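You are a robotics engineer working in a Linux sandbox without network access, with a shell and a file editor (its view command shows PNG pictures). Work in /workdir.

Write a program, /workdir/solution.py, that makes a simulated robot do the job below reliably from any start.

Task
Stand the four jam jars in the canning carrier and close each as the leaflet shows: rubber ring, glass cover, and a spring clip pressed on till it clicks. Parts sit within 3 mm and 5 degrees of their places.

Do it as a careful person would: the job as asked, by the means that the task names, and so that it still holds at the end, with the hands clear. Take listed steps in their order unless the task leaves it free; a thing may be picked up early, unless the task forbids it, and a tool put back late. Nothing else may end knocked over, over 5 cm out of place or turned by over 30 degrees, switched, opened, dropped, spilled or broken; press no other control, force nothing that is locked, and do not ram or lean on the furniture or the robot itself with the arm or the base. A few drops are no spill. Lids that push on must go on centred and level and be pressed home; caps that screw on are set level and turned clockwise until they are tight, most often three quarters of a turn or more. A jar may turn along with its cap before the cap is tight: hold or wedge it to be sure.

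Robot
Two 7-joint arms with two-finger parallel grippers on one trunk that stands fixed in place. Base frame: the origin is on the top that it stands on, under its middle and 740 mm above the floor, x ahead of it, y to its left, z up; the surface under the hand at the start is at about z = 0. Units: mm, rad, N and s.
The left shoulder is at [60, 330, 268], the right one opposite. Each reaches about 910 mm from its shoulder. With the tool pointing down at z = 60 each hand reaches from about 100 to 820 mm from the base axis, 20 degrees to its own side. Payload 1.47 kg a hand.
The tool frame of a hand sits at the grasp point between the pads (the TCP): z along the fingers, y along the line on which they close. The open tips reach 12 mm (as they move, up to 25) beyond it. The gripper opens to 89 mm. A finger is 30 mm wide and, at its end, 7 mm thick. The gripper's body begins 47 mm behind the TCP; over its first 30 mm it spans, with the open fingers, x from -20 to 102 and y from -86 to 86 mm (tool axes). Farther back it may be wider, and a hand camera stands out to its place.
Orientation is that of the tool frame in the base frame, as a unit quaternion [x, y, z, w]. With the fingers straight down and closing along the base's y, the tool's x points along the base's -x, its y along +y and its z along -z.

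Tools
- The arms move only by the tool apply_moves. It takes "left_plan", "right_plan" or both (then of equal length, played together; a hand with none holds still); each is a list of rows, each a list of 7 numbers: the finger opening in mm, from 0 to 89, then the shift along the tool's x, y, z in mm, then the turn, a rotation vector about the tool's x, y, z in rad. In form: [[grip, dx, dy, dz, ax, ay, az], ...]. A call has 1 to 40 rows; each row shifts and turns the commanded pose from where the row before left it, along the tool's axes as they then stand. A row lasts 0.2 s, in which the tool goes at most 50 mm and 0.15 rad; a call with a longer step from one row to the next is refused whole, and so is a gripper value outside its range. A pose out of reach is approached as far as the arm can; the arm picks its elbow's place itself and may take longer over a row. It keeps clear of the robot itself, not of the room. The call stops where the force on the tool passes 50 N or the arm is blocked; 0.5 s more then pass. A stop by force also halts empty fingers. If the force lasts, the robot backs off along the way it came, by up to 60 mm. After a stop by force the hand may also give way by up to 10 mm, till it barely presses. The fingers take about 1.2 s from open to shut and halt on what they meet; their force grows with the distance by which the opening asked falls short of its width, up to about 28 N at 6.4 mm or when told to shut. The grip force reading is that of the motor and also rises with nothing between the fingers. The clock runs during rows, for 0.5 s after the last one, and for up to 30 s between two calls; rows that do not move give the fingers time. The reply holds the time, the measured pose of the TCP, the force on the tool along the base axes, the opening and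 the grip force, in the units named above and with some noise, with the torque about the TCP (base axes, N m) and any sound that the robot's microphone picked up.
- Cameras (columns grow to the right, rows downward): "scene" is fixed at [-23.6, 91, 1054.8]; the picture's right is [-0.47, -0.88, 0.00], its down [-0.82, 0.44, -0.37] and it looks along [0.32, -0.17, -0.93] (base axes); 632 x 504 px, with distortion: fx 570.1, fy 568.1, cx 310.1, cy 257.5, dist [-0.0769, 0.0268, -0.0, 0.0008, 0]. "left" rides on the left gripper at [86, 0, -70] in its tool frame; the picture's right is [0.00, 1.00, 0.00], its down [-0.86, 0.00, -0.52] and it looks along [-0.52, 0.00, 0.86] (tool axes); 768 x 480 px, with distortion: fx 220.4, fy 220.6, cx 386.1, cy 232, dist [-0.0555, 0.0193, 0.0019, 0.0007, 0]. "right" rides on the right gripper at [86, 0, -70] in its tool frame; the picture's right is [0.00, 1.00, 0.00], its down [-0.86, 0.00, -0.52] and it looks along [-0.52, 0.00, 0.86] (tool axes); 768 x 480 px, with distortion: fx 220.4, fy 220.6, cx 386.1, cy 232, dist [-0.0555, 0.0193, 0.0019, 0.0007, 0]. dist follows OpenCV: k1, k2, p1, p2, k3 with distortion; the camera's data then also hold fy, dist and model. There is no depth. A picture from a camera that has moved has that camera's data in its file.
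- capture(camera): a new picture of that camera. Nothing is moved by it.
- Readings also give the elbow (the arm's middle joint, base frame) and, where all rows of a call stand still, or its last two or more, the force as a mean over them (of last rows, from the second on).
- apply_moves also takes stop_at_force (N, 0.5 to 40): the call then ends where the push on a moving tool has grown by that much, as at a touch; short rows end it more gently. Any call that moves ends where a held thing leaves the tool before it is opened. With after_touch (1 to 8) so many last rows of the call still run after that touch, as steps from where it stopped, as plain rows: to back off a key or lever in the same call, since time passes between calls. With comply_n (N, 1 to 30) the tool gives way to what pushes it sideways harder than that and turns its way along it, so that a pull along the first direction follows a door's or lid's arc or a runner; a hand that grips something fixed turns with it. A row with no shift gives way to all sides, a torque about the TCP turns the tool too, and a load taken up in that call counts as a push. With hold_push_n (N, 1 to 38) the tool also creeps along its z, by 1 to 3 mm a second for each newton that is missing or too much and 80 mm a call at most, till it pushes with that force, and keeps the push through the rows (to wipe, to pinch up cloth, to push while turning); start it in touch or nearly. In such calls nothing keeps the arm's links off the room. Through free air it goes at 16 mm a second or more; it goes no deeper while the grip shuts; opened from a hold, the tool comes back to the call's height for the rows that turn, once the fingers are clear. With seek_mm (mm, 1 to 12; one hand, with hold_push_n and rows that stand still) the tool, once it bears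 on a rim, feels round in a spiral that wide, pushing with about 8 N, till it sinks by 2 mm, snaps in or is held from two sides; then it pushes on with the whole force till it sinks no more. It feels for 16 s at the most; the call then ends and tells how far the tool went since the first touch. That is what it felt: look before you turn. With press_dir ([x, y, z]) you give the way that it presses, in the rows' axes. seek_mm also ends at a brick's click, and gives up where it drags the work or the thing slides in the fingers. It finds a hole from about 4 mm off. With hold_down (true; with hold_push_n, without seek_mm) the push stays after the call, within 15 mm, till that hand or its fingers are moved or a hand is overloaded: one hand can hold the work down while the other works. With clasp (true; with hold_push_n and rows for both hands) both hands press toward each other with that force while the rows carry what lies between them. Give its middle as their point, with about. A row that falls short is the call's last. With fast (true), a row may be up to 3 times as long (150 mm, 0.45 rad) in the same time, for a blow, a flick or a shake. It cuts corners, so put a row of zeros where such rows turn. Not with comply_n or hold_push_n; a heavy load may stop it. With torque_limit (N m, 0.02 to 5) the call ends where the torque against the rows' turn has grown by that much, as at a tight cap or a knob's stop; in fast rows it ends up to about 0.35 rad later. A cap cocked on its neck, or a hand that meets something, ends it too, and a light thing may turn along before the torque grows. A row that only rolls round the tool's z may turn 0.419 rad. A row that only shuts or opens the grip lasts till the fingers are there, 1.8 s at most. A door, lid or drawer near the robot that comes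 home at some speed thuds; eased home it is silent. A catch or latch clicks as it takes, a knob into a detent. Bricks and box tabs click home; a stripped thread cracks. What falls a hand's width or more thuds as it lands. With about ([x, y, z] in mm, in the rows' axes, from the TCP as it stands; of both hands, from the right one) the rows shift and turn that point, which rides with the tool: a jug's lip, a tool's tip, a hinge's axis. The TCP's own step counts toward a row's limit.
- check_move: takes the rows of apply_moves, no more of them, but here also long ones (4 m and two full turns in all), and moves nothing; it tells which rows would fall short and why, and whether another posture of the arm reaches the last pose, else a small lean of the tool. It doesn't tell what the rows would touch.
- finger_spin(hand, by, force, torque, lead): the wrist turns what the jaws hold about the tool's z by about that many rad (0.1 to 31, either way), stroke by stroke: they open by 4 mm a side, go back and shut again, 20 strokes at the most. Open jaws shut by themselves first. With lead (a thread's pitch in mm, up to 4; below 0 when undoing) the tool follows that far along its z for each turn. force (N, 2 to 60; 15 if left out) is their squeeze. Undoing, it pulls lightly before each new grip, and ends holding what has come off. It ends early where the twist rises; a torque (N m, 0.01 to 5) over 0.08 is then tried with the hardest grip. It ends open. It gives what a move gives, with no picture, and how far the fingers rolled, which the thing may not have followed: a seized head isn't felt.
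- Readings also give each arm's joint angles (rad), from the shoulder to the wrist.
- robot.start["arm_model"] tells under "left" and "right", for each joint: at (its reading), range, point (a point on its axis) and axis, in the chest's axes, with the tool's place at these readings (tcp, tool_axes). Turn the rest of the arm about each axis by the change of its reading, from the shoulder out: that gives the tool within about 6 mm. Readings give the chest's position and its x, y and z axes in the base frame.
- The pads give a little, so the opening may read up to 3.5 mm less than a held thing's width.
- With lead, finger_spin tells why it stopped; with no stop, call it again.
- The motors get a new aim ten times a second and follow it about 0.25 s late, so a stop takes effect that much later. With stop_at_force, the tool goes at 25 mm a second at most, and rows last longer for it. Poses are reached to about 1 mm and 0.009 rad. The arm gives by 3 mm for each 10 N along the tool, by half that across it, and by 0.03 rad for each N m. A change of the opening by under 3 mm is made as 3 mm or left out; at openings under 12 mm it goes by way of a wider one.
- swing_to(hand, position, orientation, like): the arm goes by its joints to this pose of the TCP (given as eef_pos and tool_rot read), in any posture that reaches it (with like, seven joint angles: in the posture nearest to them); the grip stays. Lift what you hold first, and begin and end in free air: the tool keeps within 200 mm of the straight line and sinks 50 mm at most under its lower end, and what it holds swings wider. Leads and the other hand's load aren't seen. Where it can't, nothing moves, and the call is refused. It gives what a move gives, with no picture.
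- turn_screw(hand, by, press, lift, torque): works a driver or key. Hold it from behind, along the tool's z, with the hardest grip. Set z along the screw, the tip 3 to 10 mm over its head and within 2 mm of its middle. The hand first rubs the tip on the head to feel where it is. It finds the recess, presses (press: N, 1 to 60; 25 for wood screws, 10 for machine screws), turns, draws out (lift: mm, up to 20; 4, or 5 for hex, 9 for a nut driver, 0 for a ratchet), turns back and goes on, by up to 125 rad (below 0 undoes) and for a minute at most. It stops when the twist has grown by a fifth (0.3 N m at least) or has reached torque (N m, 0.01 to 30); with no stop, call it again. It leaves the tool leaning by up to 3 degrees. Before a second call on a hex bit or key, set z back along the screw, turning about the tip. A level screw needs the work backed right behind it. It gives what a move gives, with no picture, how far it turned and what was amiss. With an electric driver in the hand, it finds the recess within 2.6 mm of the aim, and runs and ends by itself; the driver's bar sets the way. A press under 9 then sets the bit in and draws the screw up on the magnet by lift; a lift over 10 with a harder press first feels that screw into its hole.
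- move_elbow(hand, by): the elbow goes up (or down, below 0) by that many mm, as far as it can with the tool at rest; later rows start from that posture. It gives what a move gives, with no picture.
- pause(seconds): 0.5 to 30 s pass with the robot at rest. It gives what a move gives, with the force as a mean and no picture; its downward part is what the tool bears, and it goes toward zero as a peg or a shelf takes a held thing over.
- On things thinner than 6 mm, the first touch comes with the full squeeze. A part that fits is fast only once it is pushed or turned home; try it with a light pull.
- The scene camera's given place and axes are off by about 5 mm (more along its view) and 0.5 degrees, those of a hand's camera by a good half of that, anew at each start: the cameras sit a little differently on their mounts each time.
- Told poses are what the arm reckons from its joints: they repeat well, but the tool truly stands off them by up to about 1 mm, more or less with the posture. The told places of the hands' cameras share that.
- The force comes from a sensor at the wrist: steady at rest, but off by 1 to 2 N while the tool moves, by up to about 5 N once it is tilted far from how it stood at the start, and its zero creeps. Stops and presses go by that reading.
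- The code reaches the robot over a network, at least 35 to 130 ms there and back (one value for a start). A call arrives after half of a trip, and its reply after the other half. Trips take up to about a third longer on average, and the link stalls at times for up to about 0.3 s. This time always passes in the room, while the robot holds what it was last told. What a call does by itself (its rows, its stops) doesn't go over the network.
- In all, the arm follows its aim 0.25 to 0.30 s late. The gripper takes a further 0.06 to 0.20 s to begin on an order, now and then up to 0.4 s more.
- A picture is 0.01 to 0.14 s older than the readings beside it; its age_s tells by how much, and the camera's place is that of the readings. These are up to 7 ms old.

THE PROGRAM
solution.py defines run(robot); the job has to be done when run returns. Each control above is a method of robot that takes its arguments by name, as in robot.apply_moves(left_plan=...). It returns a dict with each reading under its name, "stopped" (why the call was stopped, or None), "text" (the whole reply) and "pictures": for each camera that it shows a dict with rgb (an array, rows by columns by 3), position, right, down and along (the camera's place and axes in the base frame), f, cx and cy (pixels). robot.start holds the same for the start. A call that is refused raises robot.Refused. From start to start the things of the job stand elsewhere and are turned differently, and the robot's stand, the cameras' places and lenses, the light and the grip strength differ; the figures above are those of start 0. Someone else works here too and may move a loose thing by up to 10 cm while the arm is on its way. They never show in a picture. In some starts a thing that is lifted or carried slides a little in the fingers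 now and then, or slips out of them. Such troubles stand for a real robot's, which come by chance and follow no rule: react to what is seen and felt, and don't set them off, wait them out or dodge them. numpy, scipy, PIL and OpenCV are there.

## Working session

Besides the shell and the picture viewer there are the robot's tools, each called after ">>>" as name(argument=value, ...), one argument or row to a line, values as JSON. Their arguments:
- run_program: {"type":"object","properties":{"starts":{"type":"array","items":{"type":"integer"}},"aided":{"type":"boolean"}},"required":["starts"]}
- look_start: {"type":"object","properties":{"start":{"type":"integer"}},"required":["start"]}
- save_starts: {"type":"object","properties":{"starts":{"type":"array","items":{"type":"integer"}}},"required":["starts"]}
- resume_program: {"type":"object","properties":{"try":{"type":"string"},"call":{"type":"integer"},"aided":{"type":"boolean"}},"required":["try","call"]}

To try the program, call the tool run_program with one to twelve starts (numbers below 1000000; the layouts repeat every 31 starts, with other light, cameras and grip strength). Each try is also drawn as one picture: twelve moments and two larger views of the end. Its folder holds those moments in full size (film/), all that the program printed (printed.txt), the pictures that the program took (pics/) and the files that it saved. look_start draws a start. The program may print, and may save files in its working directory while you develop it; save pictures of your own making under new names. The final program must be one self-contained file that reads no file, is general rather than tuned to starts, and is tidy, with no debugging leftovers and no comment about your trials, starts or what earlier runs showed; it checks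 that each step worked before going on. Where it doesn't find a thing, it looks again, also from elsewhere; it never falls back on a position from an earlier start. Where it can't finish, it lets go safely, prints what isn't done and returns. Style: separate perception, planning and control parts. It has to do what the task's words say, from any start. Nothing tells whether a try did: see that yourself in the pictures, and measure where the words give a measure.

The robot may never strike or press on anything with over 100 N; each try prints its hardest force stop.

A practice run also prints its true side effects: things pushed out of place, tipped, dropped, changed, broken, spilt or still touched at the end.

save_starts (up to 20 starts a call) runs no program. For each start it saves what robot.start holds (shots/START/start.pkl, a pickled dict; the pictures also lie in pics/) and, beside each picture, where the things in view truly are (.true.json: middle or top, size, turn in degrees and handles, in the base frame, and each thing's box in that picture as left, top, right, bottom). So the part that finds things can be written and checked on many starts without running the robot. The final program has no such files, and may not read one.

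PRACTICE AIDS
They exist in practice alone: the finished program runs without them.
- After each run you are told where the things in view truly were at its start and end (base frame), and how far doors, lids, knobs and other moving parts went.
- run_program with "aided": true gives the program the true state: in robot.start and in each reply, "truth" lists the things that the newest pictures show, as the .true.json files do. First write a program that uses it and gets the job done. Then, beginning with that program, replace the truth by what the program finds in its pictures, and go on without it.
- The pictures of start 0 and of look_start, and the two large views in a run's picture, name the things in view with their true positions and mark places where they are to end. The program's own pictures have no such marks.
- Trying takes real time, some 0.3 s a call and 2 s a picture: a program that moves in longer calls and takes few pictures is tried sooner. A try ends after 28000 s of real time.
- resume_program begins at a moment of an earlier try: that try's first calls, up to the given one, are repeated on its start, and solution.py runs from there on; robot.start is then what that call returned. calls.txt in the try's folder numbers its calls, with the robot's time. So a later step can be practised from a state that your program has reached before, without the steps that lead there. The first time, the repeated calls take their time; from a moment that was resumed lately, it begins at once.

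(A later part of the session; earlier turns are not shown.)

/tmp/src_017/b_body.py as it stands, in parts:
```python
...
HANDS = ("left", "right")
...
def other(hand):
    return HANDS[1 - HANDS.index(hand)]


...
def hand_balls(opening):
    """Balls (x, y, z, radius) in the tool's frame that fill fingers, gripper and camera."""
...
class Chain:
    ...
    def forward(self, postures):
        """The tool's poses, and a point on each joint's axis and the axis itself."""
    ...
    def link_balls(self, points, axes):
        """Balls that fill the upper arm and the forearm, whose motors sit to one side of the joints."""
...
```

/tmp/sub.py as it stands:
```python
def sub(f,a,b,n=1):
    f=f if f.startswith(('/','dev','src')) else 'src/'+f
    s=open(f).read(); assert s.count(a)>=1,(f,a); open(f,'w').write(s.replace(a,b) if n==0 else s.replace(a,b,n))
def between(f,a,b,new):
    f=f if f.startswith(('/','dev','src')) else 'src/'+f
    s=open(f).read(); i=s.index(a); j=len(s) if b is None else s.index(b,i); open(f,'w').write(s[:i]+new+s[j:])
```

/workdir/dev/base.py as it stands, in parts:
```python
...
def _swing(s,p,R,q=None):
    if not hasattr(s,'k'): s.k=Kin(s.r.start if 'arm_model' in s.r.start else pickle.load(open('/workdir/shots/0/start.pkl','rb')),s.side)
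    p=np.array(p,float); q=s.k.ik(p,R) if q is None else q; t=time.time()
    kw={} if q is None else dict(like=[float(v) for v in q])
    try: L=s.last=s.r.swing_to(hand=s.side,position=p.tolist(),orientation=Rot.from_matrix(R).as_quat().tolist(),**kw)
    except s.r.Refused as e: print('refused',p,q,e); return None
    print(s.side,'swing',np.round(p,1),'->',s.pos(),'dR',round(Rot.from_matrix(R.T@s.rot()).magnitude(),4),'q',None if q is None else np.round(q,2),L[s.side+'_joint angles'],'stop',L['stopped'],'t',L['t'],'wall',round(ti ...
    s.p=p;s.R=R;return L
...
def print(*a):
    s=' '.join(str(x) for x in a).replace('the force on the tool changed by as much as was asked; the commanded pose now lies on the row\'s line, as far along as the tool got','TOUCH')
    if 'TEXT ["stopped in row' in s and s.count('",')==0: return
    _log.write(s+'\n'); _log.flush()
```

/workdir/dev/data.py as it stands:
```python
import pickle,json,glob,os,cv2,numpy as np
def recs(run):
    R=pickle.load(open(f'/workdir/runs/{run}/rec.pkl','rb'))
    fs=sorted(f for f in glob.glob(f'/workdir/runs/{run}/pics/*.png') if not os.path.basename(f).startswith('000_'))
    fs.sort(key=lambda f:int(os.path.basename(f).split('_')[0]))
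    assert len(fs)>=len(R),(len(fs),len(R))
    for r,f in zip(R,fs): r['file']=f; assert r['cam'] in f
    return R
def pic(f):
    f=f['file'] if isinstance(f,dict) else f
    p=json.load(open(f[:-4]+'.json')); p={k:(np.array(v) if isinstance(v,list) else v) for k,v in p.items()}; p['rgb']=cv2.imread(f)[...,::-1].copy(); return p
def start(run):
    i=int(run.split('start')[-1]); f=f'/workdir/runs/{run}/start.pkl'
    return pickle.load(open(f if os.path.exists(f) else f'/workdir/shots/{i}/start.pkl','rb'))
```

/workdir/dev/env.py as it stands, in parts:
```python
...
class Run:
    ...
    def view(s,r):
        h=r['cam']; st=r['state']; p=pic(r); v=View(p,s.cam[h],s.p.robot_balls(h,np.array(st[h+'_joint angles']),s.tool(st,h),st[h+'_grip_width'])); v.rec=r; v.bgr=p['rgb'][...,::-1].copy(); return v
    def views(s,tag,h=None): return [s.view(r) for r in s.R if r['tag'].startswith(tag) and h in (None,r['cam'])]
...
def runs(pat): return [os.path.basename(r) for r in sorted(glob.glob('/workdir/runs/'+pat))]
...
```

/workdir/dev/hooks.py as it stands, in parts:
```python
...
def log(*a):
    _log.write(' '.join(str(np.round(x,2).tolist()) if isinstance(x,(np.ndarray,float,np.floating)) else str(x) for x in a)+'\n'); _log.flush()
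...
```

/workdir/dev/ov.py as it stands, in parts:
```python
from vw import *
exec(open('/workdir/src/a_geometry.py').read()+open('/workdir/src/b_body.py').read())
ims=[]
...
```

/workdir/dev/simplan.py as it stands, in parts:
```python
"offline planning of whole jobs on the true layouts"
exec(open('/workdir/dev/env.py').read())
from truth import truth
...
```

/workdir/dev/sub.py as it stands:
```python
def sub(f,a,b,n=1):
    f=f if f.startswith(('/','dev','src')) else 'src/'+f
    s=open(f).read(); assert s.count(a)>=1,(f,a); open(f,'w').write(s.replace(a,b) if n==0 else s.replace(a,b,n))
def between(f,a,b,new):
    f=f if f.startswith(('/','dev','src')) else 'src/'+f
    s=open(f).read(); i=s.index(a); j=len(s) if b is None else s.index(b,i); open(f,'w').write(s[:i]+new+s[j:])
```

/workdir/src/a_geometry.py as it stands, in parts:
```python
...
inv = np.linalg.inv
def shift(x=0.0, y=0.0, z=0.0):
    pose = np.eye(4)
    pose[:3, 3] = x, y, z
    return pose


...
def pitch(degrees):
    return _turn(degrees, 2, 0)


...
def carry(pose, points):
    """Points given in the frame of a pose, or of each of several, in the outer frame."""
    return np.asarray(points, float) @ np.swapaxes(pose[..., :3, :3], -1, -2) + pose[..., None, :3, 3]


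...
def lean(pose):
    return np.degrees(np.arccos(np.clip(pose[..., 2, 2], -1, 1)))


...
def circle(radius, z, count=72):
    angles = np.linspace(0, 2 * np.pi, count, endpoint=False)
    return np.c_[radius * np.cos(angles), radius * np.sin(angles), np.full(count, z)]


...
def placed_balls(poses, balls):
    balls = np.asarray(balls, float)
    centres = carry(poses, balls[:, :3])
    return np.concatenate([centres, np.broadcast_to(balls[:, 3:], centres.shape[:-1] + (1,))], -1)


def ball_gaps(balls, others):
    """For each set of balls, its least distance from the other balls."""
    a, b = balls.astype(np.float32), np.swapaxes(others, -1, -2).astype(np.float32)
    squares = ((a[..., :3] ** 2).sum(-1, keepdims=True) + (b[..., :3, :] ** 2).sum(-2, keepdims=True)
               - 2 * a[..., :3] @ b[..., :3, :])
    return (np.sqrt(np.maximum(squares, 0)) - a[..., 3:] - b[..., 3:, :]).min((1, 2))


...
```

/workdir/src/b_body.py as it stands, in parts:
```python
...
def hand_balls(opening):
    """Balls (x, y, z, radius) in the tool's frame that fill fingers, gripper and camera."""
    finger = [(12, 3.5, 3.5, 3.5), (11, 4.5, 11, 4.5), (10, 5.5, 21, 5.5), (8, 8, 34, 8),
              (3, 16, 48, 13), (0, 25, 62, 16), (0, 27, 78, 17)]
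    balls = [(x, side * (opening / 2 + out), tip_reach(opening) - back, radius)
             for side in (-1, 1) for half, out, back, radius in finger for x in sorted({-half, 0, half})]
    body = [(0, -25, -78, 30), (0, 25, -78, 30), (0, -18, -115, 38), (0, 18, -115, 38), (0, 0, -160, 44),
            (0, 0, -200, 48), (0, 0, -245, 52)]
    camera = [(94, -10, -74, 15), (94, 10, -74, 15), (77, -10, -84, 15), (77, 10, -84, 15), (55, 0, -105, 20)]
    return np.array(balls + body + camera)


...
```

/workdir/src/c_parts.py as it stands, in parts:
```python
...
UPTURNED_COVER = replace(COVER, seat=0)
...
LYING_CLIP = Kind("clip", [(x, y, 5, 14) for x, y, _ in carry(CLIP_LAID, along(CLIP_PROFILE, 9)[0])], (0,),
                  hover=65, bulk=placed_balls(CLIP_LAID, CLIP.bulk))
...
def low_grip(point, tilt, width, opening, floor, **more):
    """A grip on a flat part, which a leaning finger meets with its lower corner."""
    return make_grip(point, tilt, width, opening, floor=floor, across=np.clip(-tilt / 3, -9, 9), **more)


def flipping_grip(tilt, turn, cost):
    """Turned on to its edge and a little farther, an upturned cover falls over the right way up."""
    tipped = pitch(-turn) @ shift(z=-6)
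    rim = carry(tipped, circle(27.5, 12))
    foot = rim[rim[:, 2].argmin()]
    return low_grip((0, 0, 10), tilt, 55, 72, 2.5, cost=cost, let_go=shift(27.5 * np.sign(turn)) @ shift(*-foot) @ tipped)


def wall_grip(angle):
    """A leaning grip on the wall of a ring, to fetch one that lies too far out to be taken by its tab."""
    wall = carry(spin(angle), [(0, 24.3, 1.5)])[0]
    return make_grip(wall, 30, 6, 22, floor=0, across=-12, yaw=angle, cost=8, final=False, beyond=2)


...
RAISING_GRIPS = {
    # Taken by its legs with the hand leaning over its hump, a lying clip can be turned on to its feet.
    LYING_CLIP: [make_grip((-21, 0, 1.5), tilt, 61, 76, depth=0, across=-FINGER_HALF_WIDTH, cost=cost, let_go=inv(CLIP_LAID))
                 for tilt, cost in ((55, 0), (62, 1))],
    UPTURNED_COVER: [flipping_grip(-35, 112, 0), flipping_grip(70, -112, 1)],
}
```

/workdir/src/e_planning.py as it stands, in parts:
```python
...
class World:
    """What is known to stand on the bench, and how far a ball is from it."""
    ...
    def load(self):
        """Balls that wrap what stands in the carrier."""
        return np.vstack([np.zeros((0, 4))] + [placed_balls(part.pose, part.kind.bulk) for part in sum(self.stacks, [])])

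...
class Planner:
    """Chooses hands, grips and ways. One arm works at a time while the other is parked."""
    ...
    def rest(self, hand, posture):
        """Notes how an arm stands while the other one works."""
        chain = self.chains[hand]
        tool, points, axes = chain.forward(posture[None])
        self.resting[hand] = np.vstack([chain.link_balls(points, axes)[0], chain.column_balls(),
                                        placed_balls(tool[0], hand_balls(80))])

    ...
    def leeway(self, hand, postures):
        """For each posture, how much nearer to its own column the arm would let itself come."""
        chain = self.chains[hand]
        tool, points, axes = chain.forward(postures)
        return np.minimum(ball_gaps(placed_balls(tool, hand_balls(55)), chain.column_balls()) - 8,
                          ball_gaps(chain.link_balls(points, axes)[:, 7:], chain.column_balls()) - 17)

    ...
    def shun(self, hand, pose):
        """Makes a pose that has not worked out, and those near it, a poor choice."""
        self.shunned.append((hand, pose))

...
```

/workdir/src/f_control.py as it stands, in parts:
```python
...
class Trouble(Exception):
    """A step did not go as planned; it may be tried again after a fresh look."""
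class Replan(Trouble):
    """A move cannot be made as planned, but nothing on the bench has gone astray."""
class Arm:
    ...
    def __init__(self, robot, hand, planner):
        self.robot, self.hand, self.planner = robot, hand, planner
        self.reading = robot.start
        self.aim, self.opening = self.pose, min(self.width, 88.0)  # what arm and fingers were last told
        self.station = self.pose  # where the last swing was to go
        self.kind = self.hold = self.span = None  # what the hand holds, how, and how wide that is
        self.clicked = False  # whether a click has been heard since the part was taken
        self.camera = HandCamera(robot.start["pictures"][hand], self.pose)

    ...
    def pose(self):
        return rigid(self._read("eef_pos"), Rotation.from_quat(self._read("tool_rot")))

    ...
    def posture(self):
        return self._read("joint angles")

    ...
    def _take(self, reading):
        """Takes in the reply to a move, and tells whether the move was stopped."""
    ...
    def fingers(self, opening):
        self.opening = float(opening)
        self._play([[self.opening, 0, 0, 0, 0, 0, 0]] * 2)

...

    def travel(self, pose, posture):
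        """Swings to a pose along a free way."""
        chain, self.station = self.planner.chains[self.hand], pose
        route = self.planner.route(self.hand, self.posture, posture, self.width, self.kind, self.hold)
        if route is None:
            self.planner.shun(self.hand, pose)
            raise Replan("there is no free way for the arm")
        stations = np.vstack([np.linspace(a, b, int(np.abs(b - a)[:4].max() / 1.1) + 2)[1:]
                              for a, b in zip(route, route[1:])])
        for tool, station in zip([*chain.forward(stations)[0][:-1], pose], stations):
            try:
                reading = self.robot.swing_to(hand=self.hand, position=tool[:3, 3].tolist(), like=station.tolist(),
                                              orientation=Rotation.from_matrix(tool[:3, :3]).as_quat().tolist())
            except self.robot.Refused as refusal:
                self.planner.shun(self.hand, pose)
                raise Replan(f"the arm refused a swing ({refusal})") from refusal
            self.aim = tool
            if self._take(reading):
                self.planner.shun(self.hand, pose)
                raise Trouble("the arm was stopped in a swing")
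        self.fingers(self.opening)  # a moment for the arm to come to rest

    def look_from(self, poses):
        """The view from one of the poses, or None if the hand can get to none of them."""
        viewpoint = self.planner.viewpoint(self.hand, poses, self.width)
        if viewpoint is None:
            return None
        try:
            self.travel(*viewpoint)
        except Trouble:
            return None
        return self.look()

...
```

```bash
cd /workdir; for s in 16 33 37; do echo == $s; n=$(grep -n STOCK runs/020_start$s/log.txt | head -1 | cut -d: -f1); ./lg 020_start$s $n 2000 150 | grep -E "MOVE|TROUBLE|HIGH|hand |REFUSED|STOCK|Trace|Error" | cut -c1-130 | head -40; done
```

```text
== 16
STOCK True [('jar',310,-129,0,0),('jar',271,170,0,0),('jar',525,79,0,0),('jar',21,-131,0,0),('ring',715,24,15,88),('ring',720,-56,
MOVE right ring [795,-56,15] -> spot [400,-30,0] tilt 30 w 6 cost 16.67
 hand ring s 0.55 d [0,-0.1,0.2] [0,0] err [0.3,0.1,0.1] yaw 1
 hand ring s 0.58 d [0.1,0,0.2] [0,0] err [0.3,0.5,1.3] yaw 1
HIGH ring 1.23
MOVE right ring [400,-29,0] -> spot [175,-105,0] tilt 8 w 10 cost 9.87
 hand ring s 0.58 d [0.8,-0.8,0.7] [0,0] err [0.4,0.4,0.8] yaw -0
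 hand ring s 0.62 d [0.1,0,0.1] [0,0] err [0.8,1.1,0.7] yaw -0
HIGH ring 0.82
MOVE right ring [175,-104,0] -> spot [400,-30,0] tilt 20 w 10 cost 11.48
 hand ring s 0.6 d [0.5,-0.5,0.5] [0,0] err [0.5,0.5,0.5] yaw -1
 hand ring s 0.59 d [0.1,-0.1,0.1] [0,0] err [1.1,0.6,-0.2] yaw 0
HIGH ring 0.76
MOVE left cover [283,9,0] -> spot [160,-195,0] tilt 35 w 55 cost 5.58
 hand cover s 0.22 d [0.4,0.4,0.1] [0,0] err [-0.1,-0.6,0.3]
164 swing_to REFUSED it found no way there; nothing moved {'hand': 'left','position': [159.77045926898646,-195.39757620852194,81.3
TROUBLE the arm refused a swing (it found no way there; nothing moved)
 hand cover s 0.22 d [0.1,0,0] [0,0] err [0.7,-0.5,-0.1]
HIGH cover 0.76
MOVE left cover [280,10,0] -> spot [175,-105,0] tilt 35 w 55 cost 7.22
 hand cover s 0.21 d [0.3,0.4,0] [0,0] err [0.6,-0.6,0.3]
190 swing_to REFUSED it found no way there; nothing moved {'hand': 'left','position': [174.60242379147806,-105.22954073101354,81.3
TROUBLE the arm refused a swing (it found no way there; nothing moved)
 hand cover s 0.22 d [0.1,0,-0.1] [0,0] err [0.5,-0.3,-0.2]
HIGH cover 0.62
MOVE left cover [281,10,0] -> spot [235,90,0] tilt 35 w 55 cost 9.88
 hand cover s 0.22 d [0,0.4,-0.2] [0,0] err [0.7,-1.1,-0.4]
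214 swing_to REFUSED it found no way there; nothing moved {'hand': 'left','position': [235.11881902562612,90.4434386405425,81.3027
TROUBLE the arm refused a swing (it found no way there; nothing moved)
 hand cover s 0.22 d [0,0,0] [0,0] err [0.5,-0.8,-0.3]
HIGH cover 0.56
MOVE left cover [280,10,0] -> spot [175,-105,0] tilt 70 w 55 cost 5.6
TROUBLE the hand met something on its way down
== 33
STOCK True [('jar',483,345,0,0),('jar',370,252,0,0),('jar',349,347,0,0),('jar',210,422,0,0),('ring',375,-240,15,-2),('ring',376,-1
MOVE left ring [376,-155,15] -> spot [490,-135,0] tilt 30 w 6 cost 13.04
 hand ring s 0.25 d [2,-0.6,1.6] [0,0] err [-2.5,-1.2,1.9] yaw 7 tilt 1
 hand ring s 0.45 d [0,0,0] [0,0] err [0.2,-1.1,0.6] yaw 8
HIGH ring 0.86
MOVE right ring [490,-135,0] -> spot [505,-270,0] tilt 8 w 10 cost 12.34
 hand ring s 0.63 d [0.1,-0.2,0.6] [0,0] err [1.1,1,0.4] yaw -1
 hand ring s 0.61 d [0.1,0,0.1] [0,0] err [1.8,-0.3,0.4] yaw -1
HIGH ring 0.36
MOVE right ring [507,-269,0] -> spot [490,-135,0] tilt 20 w 10 cost 11.53
 hand ring s 0.57 d [0.4,-0.5,0.4] [0,0] err [1.7,-0.8,0.1] yaw -0
 hand ring s 0.56 d [0.1,0,0] [0,0] err [1.6,0.4,0.5] yaw -0
HIGH ring 0.98
MOVE left cover [505,71,0] -> spot [160,-120,0] tilt 70 w 55 cost 6.45
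 hand cover s 0.44 d [0.8,1,0] [0,0] err [-0.4,0.8,0.1] tilt 1
161 swing_to REFUSED it found no way there; nothing moved {'hand': 'left','position': [159.660106068206,-118.73148798503708,127.49
TROUBLE the arm refused a swing (it found no way there; nothing moved)
 hand cover s 0.45 d [0.1,-0.1,-0.3] [0,0] err [-0.1,1.6,0] tilt 1
HIGH cover -0.86
MOVE left cover [505,72,0] -> spot [460,255,0] tilt 70 w 55 cost 6.58
 hand cover s 0.45 d [0.4,0.8,0] [0,0] err [-0.1,0.9,-0.2]
186 swing_to REFUSED it found no way there; nothing moved {'hand': 'left','position': [458.8627593811168,255.6565861774456,92.4982
TROUBLE the arm refused a swing (it found no way there; nothing moved)
 hand cover s 0.45 d [0.1,0.1,-0.2] [0,0] err [0.1,0.8,0.1]
HIGH cover -0.9
MOVE left cover [506,72,0] -> spot [430,120,0] tilt 70 w 55 cost 6.65
 hand cover s 0.44 d [0.4,0.8,0] [0,0] err [0.4,1.2,-0.3]
213 swing_to REFUSED it found no way there; nothing moved {'hand': 'left','position': [428.6868276451088,120,92.49820653323462],'l
TROUBLE the arm refused a swing (it found no way there; nothing moved)
 hand cover s 0.45 d [0,0.1,-0.1] [0,0] err [0,1.2,0.2]
HIGH cover -0.52
MOVE right cover [507,74,0] -> spot [505,-270,0] tilt 35 w 55 cost 5.82
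 hand cover s 0.21 d [0.7,-0.6,0.6] [0,0] err [0.5,1.8,0.4]
 hand cover s 0.19 d [-0.3,-0.1,-0.4] [0,0] err [2.1,-0.4,0.7] tilt 112
TROUBLE the hand met something on its way down
 hand cover s 0.21 d [0.3,0.1,0.2] [0,0] err [0.2,1.9,0.5]
HIGH cover 1.16
== 37
STOCK True [('jar',460,4,0,0),('jar',432,-139,0,0),('jar',415,114,0,0),('jar',271,-101,0,0),('ring',375,-456,15,-1),('ring',376,-5
MOVE right ring [376,-545,15] -> spot [355,-30,0] tilt 30 w 6 cost 14.7
 hand ring s 0.59 d [-0.4,-0.4,-0.1] [0,0] err [1.9,-1.3,0.7] yaw 4
81 swing_to REFUSED it found no way there; nothing moved {'hand': 'right','position': [336.3684363188099,-14.266174115523839,84.04
TROUBLE the arm refused a swing (it found no way there; nothing moved)
 hand ring s 0.54 d [-1.3,-0.6,1] [0,0] err [1.7,-2.3,0.2] yaw 8 tilt 4
HIGH ring 1.55
MOVE right ring [376,-546,15] -> spot [520,-90,0] tilt 30 w 6 cost 15.53
 hand ring s 0.56 d [-0.7,-0.9,0.5] [0,0] err [2.1,-1.2,-0.6] yaw 5 tilt 2
TROUBLE a ring slipped out of the fingers
MOVE left cover [304,76,0] -> spot [190,105,0] tilt 70 w 55 cost 5.72
 hand cover s 0.45 d [0.4,0.6,-0.2] [0,0] err [2,2.4,-0.6]
133 swing_to REFUSED it found no way there; nothing moved {'hand': 'left','position': [189.3434138225544,106.13724061888321,92.498
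TROUBLE the arm refused a swing (it found no way there; nothing moved)
 hand cover s 0.45 d [0,0,-0.1] [0,0] err [2,1.8,0.3]
HIGH cover -1.28
MOVE left cover [306,79,0] -> spot [190,105,0] tilt 70 w 55 cost 6.01
 hand cover s 0.45 d [0.8,0.6,0.1] [0,0] err [1.6,2.1,0.5]
158 swing_to REFUSED it found no way there; nothing moved {'hand': 'left','position': [190.33987401494798,106.26842709195824,92.49
TROUBLE the arm refused a swing (it found no way there; nothing moved)
 hand cover s 0.45 d [0,0,-0.1] [0,0] err [1.4,1.6,0.2]
HIGH cover -0.85
MOVE left cover [307,80,0] -> spot [220,0,0] tilt 70 w 55 cost 6.21
 hand cover s 0.45 d [0.3,0.6,0.1] [0,0] err [1.8,1.9,-0.7]
184 swing_to REFUSED it found no way there; nothing moved {'hand': 'left','position': [218.8627593811168,0.6565861774455988,92.498
TROUBLE the arm refused a swing (it found no way there; nothing moved)
 hand cover s 0.45 d [0,0.1,0] [0,0] err [1.5,2.5,0.2]
HIGH cover -0.84
MOVE right cover [307,81,0] -> spot [220,0,0] tilt 35 w 55 cost 6.82
 hand cover s 0.21 d [-0.3,-0.5,-0.6] [0,0] err [-1.1,1.6,-0.6]
221 swing_to REFUSED it found no way there; nothing moved {'hand': 'right','position': [220,-0.4590814620270791,81.30270415354767]
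TROUBLE the arm refused a swing (it found no way there; nothing moved)
 hand cover s 0.21 d [0,-0.3,0] [0,0] err [-1.3,1.8,-0.8]
HIGH cover -1.02
MOVE right cover [306,82,0] -> spot [190,105,0] tilt 35 w 55 cost 7.68
 hand cover s 0.2 d [0.2,-0.8,-0.2] [0,0] err [-1.9,1.6,-0.1]
 hand cover s 0.14 d [-0.6,-0.8,-0.4] [0,0] err [1,0.3,1] tilt 112
TROUBLE the hand met something on its way down
 hand cover s 0.2 d [0,-0.1,0] [0,0] err [-1.6,2,0.3]
HIGH cover -0.73
```

```bash
cd /workdir; cat > dev/t_ref.py <<'EOF'
"refused and accepted swings: how far the tool strays"
exec(open('/workdir/dev/env.py').read())
import re,ast
ok=[]
for a in runs(sys.argv[1]):
    st=pickle.load(open(f'/workdir/runs/{a}/start.pkl','rb')); P=Planner(st,World()); q={h:np.array(st[h+'_joint angles']) for h in HANDS}
    for h in HANDS: P.rest(h,P.parking[h][1])
    def stats(h,q0,q1):
        ch=P.chains[h]; Q=np.linspace(q0,q1,30); T,pt,ax=ch.forward(Q); p=T[:,:3,3]; d=p[-1]-p[0]; t=np.clip((p-p[0])@d/(d@d+1e-6),0,1)
        own=placed_balls(T,hand_balls(60)); L=ch.link_balls(pt,ax)
        return np.array([np.linalg.norm(p-p[0]-t[:,None]*d,axis=1).max(),min(p[0,2],p[-1,2])-p[:,2].min(),P.leeway(h,Q).min(),ball_gaps(own[:,-12:-5][:,:4],L[:,9:13]).min(),ball_gaps(own,P.resting[other(h)]).min(),ball_gaps(L,P.resting[other(h)]).min(),np.abs(Q[:,5]).max()*100]).round()
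    for l in open(f'/workdir/runs/{a}/log.txt'):
        if 'REFUSED' in l and 'swing' in l:
            k=ast.literal_eval(l[l.index('{'):]); h=k['hand']; print(a[-7:],l.split()[0],h[0],stats(h,q[h],np.array(k['like'])),q[h],np.array(k['like']))
        elif ' swing ' in l:
            h={'l':'left','r':'right'}[l.split()[2]]; n=np.array(ast.literal_eval(re.search(r' q (\[.*?\])',l)[1])); ok.append(stats(h,q[h],n)); q[h]=n
ok=np.array(ok); print(len(ok),'accepted: min',ok.min(0),'max',ok.max(0)); print(P.chains['left'].limits.T)
EOF
python3 dev/t_ref.py '020*'; python3 dev/t_ref.py '017*'; for s in 16 33; do n=$(grep -n "met something" runs/020_start$s/log.txt | head -1 | cut -d: -f1); ./lg 020_start$s $((n-8)) $n; done
```

```text
start16 164 l [ 66.   0. 150. 142.  84. 218. 149.] [0.87 0.34 0.06 1.91 0.06 1.49 0.11] [ 0.94  0.49  0.09  2.31  1.96  1.15 -2.83]
_start0 825 r [ 23.   0.  13. 155. 464. 378. 129.] [ 0.14 -0.48  0.01  2.73  0.1   1.14 -0.35] [-0.67 -0.68  0.    3.03  0.19  1.29  0.28]

241 cap
 see cover s 0.41 d [0.2,1.2,0] [0,0] err [-1.2,-1.2,0]
242 a l [292,5.7,40.5] F [0.3,-0.2,0.5] w71.6   aim [0.2,0.1,0.9] 0.26
243 cap
 see cover s 0.43 d [0.1,-0.2,0] [0,0] err [-1.3,-1,0]
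244 a l [292.2,5.6,27.1] F [0.4,0,0.8] w71.6 STOP4
245 a l [292.2,5.6,26.9] F [0.5,0,0.7] w71.6 STOP1
TROUBLE the hand met something on its way down

251 swing r [505,-269.4,81.7] F [0.1,-0.1,0] w54 dq 0.02 
252 a r [504.2,-269.7,81.4] F [0.2,-0.3,-0.2] w54 
253 cap
 hand cover s 0.19 d [-0.3,-0.1,-0.4] [0,0] err [2.1,-0.4,0.7] tilt 112
 wide cover s 0.19 d [-1,0,-0.7] [0,0] err [1.7,-0.1,0.2] tilt 112
 tip cover s 0.2 d [-1.5,0.1,-0.8] [0.2,0] err [1.5,0,-0.2] tilt 112
254 a r [504.3,-269.7,34.8] F [0.2,0.3,1.5] w54 STOP11
255 a r [504.3,-269.8,34.6] F [0.1,-0.2,0.2] w54 STOP2
TROUBLE the hand met something on its way downTraceback (most recent call last):
  File "/workdir/dev/t_ref.py", line 16, in <module>
    h={'l':'left','r':'right'}[l.split()[2]]; n=np.array(ast.literal_eval(re.search(r' q (\[.*?\])',l)[1])); ok.append(stats(h,q[h],n)); q[h]=n
      ~~~~~~~~~~~~~~~~~~~~~~~~^^^^^^^^^^^^^^
KeyError: 'arm'
Traceback (most recent call last):
  File "/workdir/dev/t_ref.py", line 16, in <module>
    h={'l':'left','r':'right'}[l.split()[2]]; n=np.array(ast.literal_eval(re.search(r' q (\[.*?\])',l)[1])); ok.append(stats(h,q[h],n)); q[h]=n
      ~~~~~~~~~~~~~~~~~~~~~~~~^^^^^^^^^^^^^^
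KeyError: 'arm'
```

```bash
cd /workdir; sed -i "s/elif ' swing ' in l:/elif ' swing ' in l and ' dq ' in l:/" dev/t_ref.py; python3 dev/t_ref.py '020*'; python3 dev/t_ref.py '017*'
```

```text
start16 164 l [ 66.   0. 150. 142.  84. 218. 149.] [0.87 0.34 0.06 1.91 0.06 1.49 0.11] [ 0.94  0.49  0.09  2.31  1.96  1.15 -2.83]
start16 190 l [ 37.   0. 165. 134. 156. 221. 150.] [0.86 0.36 0.07 1.89 0.06 1.5  0.12] [ 0.72  0.58  0.07  2.13  1.22  1.44 -2.72]
start16 214 l [ 19.  14. 181. 119. 101.  65. 181.] [0.87 0.42 0.06 1.91 0.06 1.42 0.12] [ 1.38  0.67 -0.02  1.95 -0.47  1.81  2.89]
start33 161 l [ 24.   1. 224. 111.  30.  50. 181.] [ 0.98  0.95 -0.07  1.35 -0.81  1.75  2.48] [1.34 0.71 0.   1.36 0.02 1.81 0.03]
start33 186 l [ 18.   6. 198. 117. 298. 229. 175.] [ 0.99  0.95 -0.08  1.35 -0.8   1.75  2.48] [ 0.29  0.55 -0.01  1.74 -0.16  1.58 -0.18]
start33 213 l [ 38.  24. 201. 117. 300. 230. 175.] [ 0.99  0.96 -0.09  1.35 -0.8   1.75  2.47] [0.36 0.57 0.01 1.7  0.24 1.57 0.29]
start37 81 r [ 11.   0.  69. 159. 259. 292.  21.] [ 0.47 -0.34  0.48  2.78  0.43  0.16 -0.22] [ 1.07  0.01 -0.06  2.8   0.55 -0.21 -0.34]
start37 133 l [ 33.   4. 148. 134.  96.  88. 150.] [ 1.41  0.46 -0.01  2.23 -0.88  1.5   2.77] [ 1.05  0.15 -0.    2.33 -0.    1.39 -0.  ]
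start37 158 l [ 10.   0. 138. 136.  92.  90. 150.] [ 1.39  0.45  0.    2.23 -0.88  1.5   2.77] [ 1.34  0.07 -0.02  2.45 -0.34  1.31 -0.3 ]
start37 184 l [ 53.  19. 156. 133.  98.  91. 149.] [ 1.4   0.45 -0.02  2.24 -0.88  1.49  2.77] [0.93 0.39 0.01 1.99 0.27 1.45 0.29]
start37 221 r [ 30.  12. 170.  94.  50.  39. 212.] [ 1.27  0.34 -0.    2.08 -0.72  1.01 -0.86] [ 1.33  0.97 -0.02  1.37 -0.28  2.12  2.92]
160 accepted: min [ 0.  0. 38. 74. 34. 79. 18.] max [141.  38. 230. 172. 695. 420. 224.]
[[-3.05 -2.02 -3.05 -0.05 -3.05 -1.66 -3.05]
 [ 3.05  2.06  3.05  3.16  3.05  3.11  3.05]]
_start0 825 r [ 23.   0.  13. 155. 464. 378. 129.] [ 0.14 -0.48  0.01  2.73  0.1   1.14 -0.35] [-0.67 -0.68  0.    3.03  0.19  1.29  0.28]
_start0 869 l [ 74.   0. 176. 140.  13.  31. 138.] [ 0.72 -0.26  0.01  2.01  0.    1.38  1.25] [1.33 0.83 0.03 1.24 0.27 1.01 1.72]
_start0 914 r [ 26.   0.   1. 143. 502. 378. 133.] [ 0.04 -0.47 -0.01  2.53  0.09  1.33 -0.8 ] [-0.67 -0.69  0.    3.03  0.2   1.29 -2.86]
_start0 958 l [ 65.   0. 176. 139.  12.  61. 139.] [ 0.73 -0.26  0.    2.01  0.    1.39  1.25] [1.24 0.8  0.05 1.34 0.59 0.96 1.47]
_start0 1005 l [ 50.   0. 217. 134.  16. 101. 150.] [ 0.55  0.21  0.07  1.46  0.43  1.5  -0.97] [ 1.15  0.83  0.08  1.37  0.87  1.02 -1.93]
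995 accepted: min [ 0.  0. 19. 93. 20. 40. 12.] max [185.  45. 241. 175. 767. 403. 209.]
[[-3.05 -2.02 -3.05 -0.05 -3.05 -1.66 -3.05]
 [ 3.05  2.06  3.05  3.16  3.05  3.11  3.05]]
```

```bash
cd /workdir; python3 - <<'EOF'
exec(open('dev/sub.py').read())
between('dev/t_ref.py','        return np.array([np.linalg','    for l in open','''        R=Rotation.from_matrix(T[:,:3,:3]); geo=np.degrees((R[0].inv()*R[-1]).magnitude()); path=np.degrees((R[:-1].inv()*R[1:]).magnitude().sum())
        tl=180-lean(T); up=T[0,2,:3]; tip=np.degrees(np.arccos(np.clip(T[:,2,:3]@up,-1,1))); low=(own[...,2]-own[...,3]).min(1)
        return np.array([geo,path,tl[0],tl[-1],tl.max()-max(tl[0],tl[-1]),tip[-1],tip.max()-tip[-1],min(low[0],low[-1])-low.min(),low.min(),np.abs(q1-q0).max()*57]).round()
''')
sub('dev/t_ref.py',"ok.append(stats(h,q[h],n)); q[h]=n","ok.append(stats(h,q[h],n)); q[h]=n; (ok[-1][5]>50) and print('   ok',a[-7:],l.split()[0],ok[-1],'w',l.split(' w ')[1][:5])")
sub('dev/t_ref.py',",q[h],np.array(k['like']))\n",")\n")
EOF
python3 dev/t_ref.py '020*'; python3 dev/t_ref.py '017*' | tail -32
```

```text
start16 164 l [127. 157.  35.  77.   0. 112.   0.   0.  62. 168.]
start16 190 l [140. 155.  35.  77.   0. 112.   0.  16.  46. 162.]
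start16 214 l [148. 158.  35.  77.   0. 112.   0.  37.  25. 158.]
   ok start16 238 [ 99. 297.   0.  70.   0.  70.   0.  19.  43. 301.] w 71.6 
   ok start16 248 [95. 97. 70. 34.  0. 68.  0.  0. 63. 80.] w 71.6 
   ok start33 150 [71. 76.  0. 70.  0. 70.  0. 32. 31. 58.] w 72.2 
start33 161 l [164. 166.  70.  42.   0. 112.   0.  21.  42. 140.]
start33 186 l [140. 152.  70.  42.   0. 112.   0.  28.  36. 152.]
start33 213 l [128. 142.  70.  42.   0. 112.   0.  45.  18. 124.]
   ok start33 227 [168. 188.  70.   0.   0.  70.  17.  55.   8. 201.] w 71.8 
   ok start33 249 [62. 66. 35. 39.  0. 56.  0. 12. 38. 40.] w 54.0 
   ok start33 250 [73. 76. 39. 77.  0. 72.  0.  0. 49. 41.] w 54.0 
   ok start33 258 [73. 76. 77. 39.  0. 71.  0.  0. 51. 38.] w 54.0 
   ok start33 259 [62. 65. 39. 35.  0. 56.  0. 12. 40. 41.] w 54.0 
start37 81 r [ 0.  7. 30. 30.  1.  0.  3.  0. 59. 34.]
   ok start37 121 [82. 87.  0. 70.  0. 70.  0. 28. 35. 53.] w 71.9 
start37 133 l [140. 152.  70.  42.   0. 112.   0.  27.  37. 158.]
start37 158 l [163. 167.  70.  42.   0. 112.   1.  20.  44. 175.]
start37 184 l [127. 145.  70.  42.   0. 112.   0.  40.  24. 141.]
   ok start37 198 [144. 169.  70.   0.   0.  70.  16.  49.  14. 202.] w 71.5 
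start37 221 r [147. 227.  35.  77.   0. 112.   0.  36.  26. 216.]
   ok start37 248 [113. 140.  35.  77.   0. 112.   0.  10.  51. 117.] w 54.8 
   ok start37 254 [113. 140.  77.  35.   0. 112.   0.  40.  21. 119.] w 54.8 
160 accepted: min [0. 0. 0. 0. 0. 0. 0. 0. 8. 0.] max [180. 297.  77.  77.   6. 112.  19.  55. 459. 301.]
[[-3.05 -2.02 -3.05 -0.05 -3.05 -1.66 -3.05]
 [ 3.05  2.06  3.05  3.16  3.05  3.11  3.05]]
   ok _start0 575 [74. 75. 28. 55.  0. 53.  0.  0. 67. 76.] w 75.6 
   ok _start0 586 [165. 196.  55.  35.   0.  90.   0.   0.  80. 133.] w 61.6 
   ok _start0 648 [ 65.  75.   0.  55.   0.  55.   0.   0. 320.  76.] w 76.4 
   ok _start0 660 [79. 91. 53. 35.  0. 73.  0.  5. 75. 81.] w 61.6 
   ok _start0 753 [180. 194.   0.  55.   0.  55.   0.  22.  45. 224.] w 76.0 
   ok _start0 764 [58. 61. 55. 41.  0. 57.  0.  0. 67. 66.] w 61.6 
   ok _start0 765 [57. 61. 41. 35.  0. 57.  0.  0. 87. 67.] w 61.6 
_start0 825 r [85. 85. 15. 30.  0. 20.  0.  0. 68. 46.]
_start0 869 l [15. 16.  0. 15.  0. 15.  0.  0. 72. 62.]
_start0 914 r [ 79.  80.  15.  30.   0.  39.   0.   0.  68. 118.]
_start0 958 l [30. 32.  0. 30.  0. 30.  0.  0. 72. 60.]
_start0 1005 l [62. 62. 25. 45.  0. 30.  0.  0. 71. 55.]
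   ok start32 540 [56. 61. 55. 52.  2. 56.  0.  0. 67. 85.] w 61.6 
   ok start32 541 [73. 77. 52. 35.  0. 69.  0.  3. 77. 84.] w 61.6 
   ok start34 725 [140. 142.  15.  55.   0.  70.   0.   7.  61. 112.] w 76.0 
   ok start34 736 [118. 122.  55.  35.   0.  90.   0.  45.  34.  94.] w 61.6 
   ok start36 650 [95. 96. 55. 35.  0. 90.  0. 36. 43. 85.] w 61.6 
   ok start36 706 [107. 116.   0.  55.   0.  55.   0.   0.  68. 169.] w 76.4 
   ok start36 717 [ 91. 121.  55.  35.   0.  90.   0.  24.  55. 115.] w 61.6 
   ok start36 780 [142. 149.   0.  55.   0.  55.   0.   0.  67. 153.] w 76.0 
   ok start36 790 [90. 90. 55. 43.  0. 60.  0.  0. 67. 71.] w 61.6 
   ok start36 791 [103. 103.  43.  35.   0.  57.   0.   0. 118.  71.] w 61.6 
   ok start36 874 [ 70.  70.  15.  55.   0.  70.   0.  44.  23. 115.] w 76.0 
   ok start38 631 [ 89. 109.   0.  55.   0.  55.   0.   0.  67. 152.] w 75.9 
   ok start38 723 [180. 194.   0.  55.   0.  55.   0.  37.  29. 217.] w 75.9 
   ok start38 733 [139. 143.  55.  35.   0.  90.   0.  13.  55. 146.] w 61.6 
995 accepted: min [ 0.  0.  0.  0.  0.  0.  0.  0. 23.  1.] max [180. 365.  55.  55.  11.  90.   7.  45. 464. 325.]
[[-3.05 -2.02 -3.05 -0.05 -3.05 -1.66 -3.05]
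 [ 3.05  2.06  3.05  3.16  3.05  3.11  3.05]]
```

```bash
cd /workdir; python3 - <<'EOF'
exec(open('dev/sub.py').read())
between('f_control.py','    def travel(self','    def look_from','''    def _swing(self, pose, posture, splits=2):
        """One swing; one that the arm turns down is tried in halves."""
        try:
            reading = self.robot.swing_to(hand=self.hand, position=pose[:3, 3].tolist(), like=posture.tolist(),
                                          orientation=Rotation.from_matrix(pose[:3, :3]).as_quat().tolist())
        except self.robot.Refused as refusal:
            if not splits:
                raise Replan(f"the arm refused a swing ({refusal})") from refusal
            halfway = (self.posture + posture) / 2
            self._swing(self.chain.forward(halfway[None])[0][0], halfway, splits - 1)
            self._swing(pose, posture, splits - 1)
        else:
            self.aim = pose
            if self._take(reading):
                raise Trouble("the arm was stopped in a swing")

    def travel(self, pose, posture):
        """Swings to a pose along a free way."""
        self.station = pose
        route = self.planner.route(self.hand, self.posture, posture, self.width, self.kind, self.hold)
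        try:
            if route is None:
                raise Replan("there is no free way for the arm")
            stations = np.vstack([np.linspace(a, b, int(np.abs(b - a)[:4].max() / 1.1) + 2)[1:]
                                  for a, b in zip(route, route[1:])])
            for tool, station in zip([*self.chain.forward(stations)[0][:-1], pose], stations):
                self._swing(tool, station)
        except Trouble:
            self.planner.shun(self.hand, pose)
            raise
        self.fingers(self.opening)  # a moment for the arm to come to rest

''')
sub('f_control.py','self.robot, self.hand, self.planner = robot, hand, planner','self.robot, self.hand, self.planner, self.chain = robot, hand, planner, planner.chains[hand]')
sub('b_body.py','(0, 0, -200, 48), (0, 0, -245, 52)]','(0, 0, -200, 48), (0, 0, -245, 52), (-40, 0, -85, 18)]')
between('c_parts.py','def flipping_grip','def wall_grip','''def flipping_grip(tilt, turn, drop):
    """Turned on to its edge and a little farther, and let go there, an upturned cover falls over the right way up."""
    tipped = pitch(-turn) @ shift(z=-6)
    rim = carry(tipped, circle(27.5, 12))
    foot = rim[rim[:, 2].argmin()]
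    return low_grip((0, 0, 10), tilt, 55, 72, 2.5, beyond=0, let_go=shift(27.5 * np.sign(turn), 0, drop) @ shift(*-foot) @ tipped)


''')
sub('c_parts.py','[flipping_grip(-35, 112, 0), flipping_grip(70, -112, 1)]','[flipping_grip(-42, 110, 6), flipping_grip(65, -110, 3)]')
EOF
python3 - <<'EOF'
exec(open('/workdir/dev/env.py').read())
for g in RAISING_GRIPS[UPTURNED_COVER]+RAISING_GRIPS[LYING_CLIP]:
    for name,h in (('pick',g.hold),('put',g.let_go@g.hold)):
        b=placed_balls(h,hand_balls(72)); low=b[:,2]-b[:,3]
        print(name,'tcp',h[:3,3],'tilt',round(180-lean(h)),'low finger',low[b[:,3]<10].min().round(1),'low body',low[b[:,3]>=10].min().round(1),hand_balls(72)[b[:,3]>=10][low[b[:,3]>=10].argmin()])
EOF
python3 - <<'EOF'
exec(open('dev/sub.py').read())
between('dev/ex11.py','    tab=[g','    flips=','')
EOF
./build.sh dev/hooks.py dev/live.py dev/ex11.py
```

```text
pick tcp [ 4.87  0.   28.86] tilt 42 low finger 6.5 low body 6.0 [ 94. -10. -74.  15.]
put tcp [ 0.59 -0.   30.65] tilt 68 low finger 10.6 low body 7.4 [-40.   0. -85.  18.]
pick tcp [-11.68   0.    25.38] tilt 65 low finger 4.8 low body 7.0 [-40.   0. -85.  18.]
put tcp [-1.53  0.   35.24] tilt 45 low finger 13.0 low body 6.1 [ 94. -10. -74.  15.]
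pick tcp [-29.42   0.    25.71] tilt 55 low finger 4.0 low body 23.7 [-40.   0. -85.  18.]
put tcp [18.71  0.   29.42] tilt 35 low finger 7.1 low body 21.1 [ 94. -10. -74.  15.]
pick tcp [-32.31   0.    24.5 ] tilt 62 low finger 3.6 low body 11.1 [-40.   0. -85.  18.]
put tcp [17.5   0.   32.31] tilt 28 low finger 10.3 low body 38.5 [ 94. -10. -74.  15.]
```

>>> run_program(
  starts=[33,37,39,44],
  aided=true,
)

```text
start 33: the program ran to its end; ended at 260 s after 197 calls; force stops 0; side effects: none; picture: runs/021_start33/film.png
truly, at the start (base frame, mm): canning carrier middle [284.0, 26.0, 33.0], turned -147.0 degrees; fresh jam jar middle [209.0, 423.0, 38.0], turned 106.0 degrees; rubber sealing ring middle [287.0, -170.0, 17.0], turned -91.0 degrees; glass cover middle [499.0, 180.0, 6.0], turned 43.0 degrees; fresh jam jar middle [482.0, 346.0, 38.0], turned 169.0 degrees; rubber sealing ring middle [281.0, -244.0, 17.0], turned -89.0 degrees; glass cover middle [282.0, 529.0, 6.0], turned -80.0 degrees; fresh jam jar middle [370.0, 253.0, 38.0], turned 62.0 degrees; rubber sealing ring middle [370.0, -155.0, 17.0], turned -90.0 degrees; glass cover middle [192.0, 253.0, 6.0], turned -173.0 degrees; fresh jam jar middle [348.0, 347.0, 38.0], turned 36.0 degrees; rubber sealing ring middle [369.0, -240.0, 17.0], turned -92.0 degrees; glass cover middle [505.0, 71.0, 6.0], turned -32.0 degrees; spring clip middle [579.0, -169.0, 7.0], turned 19.0 degrees; spring clip middle [460.0, -397.0, 7.0], turned 176.0 degrees; spring clip middle [490.0, -37.0, 7.0], turned 87.0 degrees
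truly, at the end (base frame, mm):

start 37: the program ran to its end; ended at 205 s after 144 calls; force stops 0; side effects: none; picture: runs/021_start37/film.png
truly, at the start (base frame, mm): canning carrier middle [264.0, -265.0, 33.0], turned -8.0 degrees; fresh jam jar middle [273.0, -98.0, 38.0], turned 53.0 degrees; rubber sealing ring middle [284.0, -461.0, 17.0], turned -94.0 degrees; glass cover middle [617.0, -47.0, 6.0], turned -56.0 degrees; fresh jam jar middle [414.0, 116.0, 38.0], turned 164.0 degrees; rubber sealing ring middle [280.0, -545.0, 17.0], turned -90.0 degrees; fresh jam jar middle [433.0, -139.0, 38.0], turned -84.0 degrees; rubber sealing ring middle [370.0, -455.0, 17.0], turned -90.0 degrees; glass cover middle [305.0, 77.0, 6.0], turned 30.0 degrees; fresh jam jar middle [462.0, 5.0, 38.0], turned 12.0 degrees; rubber sealing ring middle [370.0, -545.0, 17.0], turned -90.0 degrees; glass cover middle [105.0, 31.0, 6.0], turned -56.0 degrees; spring clip middle [485.0, -451.0, 7.0], turned -160.0 degrees; spring clip middle [497.0, -574.0, 7.0], turned -98.0 degrees; spring clip middle [448.0, -280.0, 7.0], turned -85.0 degrees; spring clip middle [527.0, -312.0, 7.0], turned 10.0 degrees
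truly, at the end (base frame, mm):

start 39: the program ran to its end; ended at 216 s after 157 calls; force stops 0; side effects: none; picture: runs/021_start39/film.png
truly, at the start (base frame, mm): canning carrier middle [371.0, 42.0, 33.0], turned -93.0 degrees; fresh jam jar middle [158.0, 381.0, 38.0], turned 145.0 degrees; rubber sealing ring middle [283.0, -159.0, 17.0], turned -95.0 degrees; glass cover middle [240.0, 239.0, 6.0], turned -60.0 degrees; fresh jam jar middle [461.0, 382.0, 38.0], turned 77.0 degrees; rubber sealing ring middle [290.0, -243.0, 17.0], turned -88.0 degrees; glass cover middle [191.0, 150.0, 6.0], turned -110.0 degrees; fresh jam jar middle [445.0, 264.0, 38.0], turned 159.0 degrees; rubber sealing ring middle [372.0, -156.0, 17.0], turned -90.0 degrees; glass cover middle [556.0, 203.0, 6.0], turned -100.0 degrees; fresh jam jar middle [329.0, 201.0, 38.0], turned 161.0 degrees; rubber sealing ring middle [370.0, -245.0, 17.0], turned -90.0 degrees; glass cover middle [541.0, 113.0, 6.0], turned 9.0 degrees; spring clip middle [387.0, -412.0, 7.0], turned 30.0 degrees; spring clip middle [130.0, -195.0, 7.0], turned 66.0 degrees; spring clip middle [552.0, -244.0, 7.0], turned 31.0 degrees
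truly, at the end (base frame, mm): canning carrier middle [371.0, 42.0, 33.0], turned -93.0 degrees; fresh jam jar middle [158.0, 381.0, 38.0], turned 145.0 degrees; rubber sealing ring middle [283.0, -159.0, 17.0], turned -95.0 degrees; glass cover middle [240.0, 239.0, 6.0], turned -60.0 degrees; fresh jam jar middle [461.0, 382.0, 38.0], turned 77.0 degrees; rubber sealing ring middle [290.0, -243.0, 17.0], turned -88.0 degrees; glass cover middle [532.0, -220.0, 6.0], turned -99.0 degrees; fresh jam jar middle [445.0, 264.0, 38.0], turned 159.0 degrees; rubber sealing ring middle [372.0, -156.0, 17.0], turned -90.0 degrees; glass cover middle [556.0, 203.0, 6.0], turned -100.0 degrees; fresh jam jar middle [329.0, 201.0, 38.0], turned 161.0 degrees; rubber sealing ring middle [370.0, -245.0, 17.0], turned -90.0 degrees; glass cover middle [541.0, 113.0, 6.0], turned 9.0 degrees; spring clip middle [387.0, -412.0, 7.0], turned 30.0 degrees; spring clip middle [130.0, -195.0, 7.0], turned 66.0 degrees; spring clip middle [551.0, -246.0, 7.0], turned 36.0 degrees

start 44: the program ran to its end; ended at 267 s after 200 calls; force stops 0; side effects: none; picture: runs/021_start44/film.png
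truly, at the start (base frame, mm): canning carrier middle [177.0, -25.0, 33.0], turned 79.0 degrees; fresh jam jar middle [120.0, 223.0, 38.0], turned 40.0 degrees; rubber sealing ring middle [230.0, -205.0, 17.0], turned -90.0 degrees; glass cover middle [277.0, 211.0, 6.0], turned 46.0 degrees; fresh jam jar middle [158.0, 389.0, 38.0], turned -18.0 degrees; rubber sealing ring middle [232.0, -286.0, 17.0], turned -90.0 degrees; glass cover middle [420.0, 356.0, 6.0], turned -124.0 degrees; fresh jam jar middle [449.0, 158.0, 38.0], turned -142.0 degrees; rubber sealing ring middle [323.0, -207.0, 17.0], turned -90.0 degrees; glass cover middle [303.0, 407.0, 6.0], turned 150.0 degrees; fresh jam jar middle [388.0, 261.0, 38.0], turned 106.0 degrees; rubber sealing ring middle [320.0, -295.0, 17.0], turned -90.0 degrees; glass cover middle [438.0, 12.0, 6.0], turned 63.0 degrees; spring clip middle [325.0, -421.0, 7.0], turned -46.0 degrees; spring clip middle [366.0, -95.0, 7.0], turned -67.0 degrees; spring clip middle [437.0, -322.0, 7.0], turned 71.0 degrees
truly, at the end (base frame, mm): canning carrier middle [177.0, -25.0, 33.0], turned 79.0 degrees; fresh jam jar middle [120.0, 223.0, 38.0], turned 40.0 degrees; rubber sealing ring middle [230.0, -205.0, 17.0], turned -90.0 degrees; glass cover middle [277.0, 211.0, 6.0], turned 46.0 degrees; fresh jam jar middle [158.0, 389.0, 38.0], turned -18.0 degrees; rubber sealing ring middle [232.0, -286.0, 17.0], turned -90.0 degrees; glass cover middle [420.0, 356.0, 6.0], turned -124.0 degrees; fresh jam jar middle [449.0, 158.0, 38.0], turned -142.0 degrees; rubber sealing ring middle [323.0, -207.0, 17.0], turned -90.0 degrees; glass cover middle [303.0, 407.0, 6.0], turned 150.0 degrees; fresh jam jar middle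 [388.0, 261.0, 38.0], turned 106.0 degrees; rubber sealing ring middle [320.0, -295.0, 17.0], turned -90.0 degrees; glass cover middle [204.0, 292.0, 6.0], turned -115.0 degrees; spring clip middle [325.0, -421.0, 7.0], turned -46.0 degrees; spring clip middle [366.0, -95.0, 7.0], turned -67.0 degrees; spring clip middle [437.0, -322.0, 7.0], turned 71.0 degrees
```

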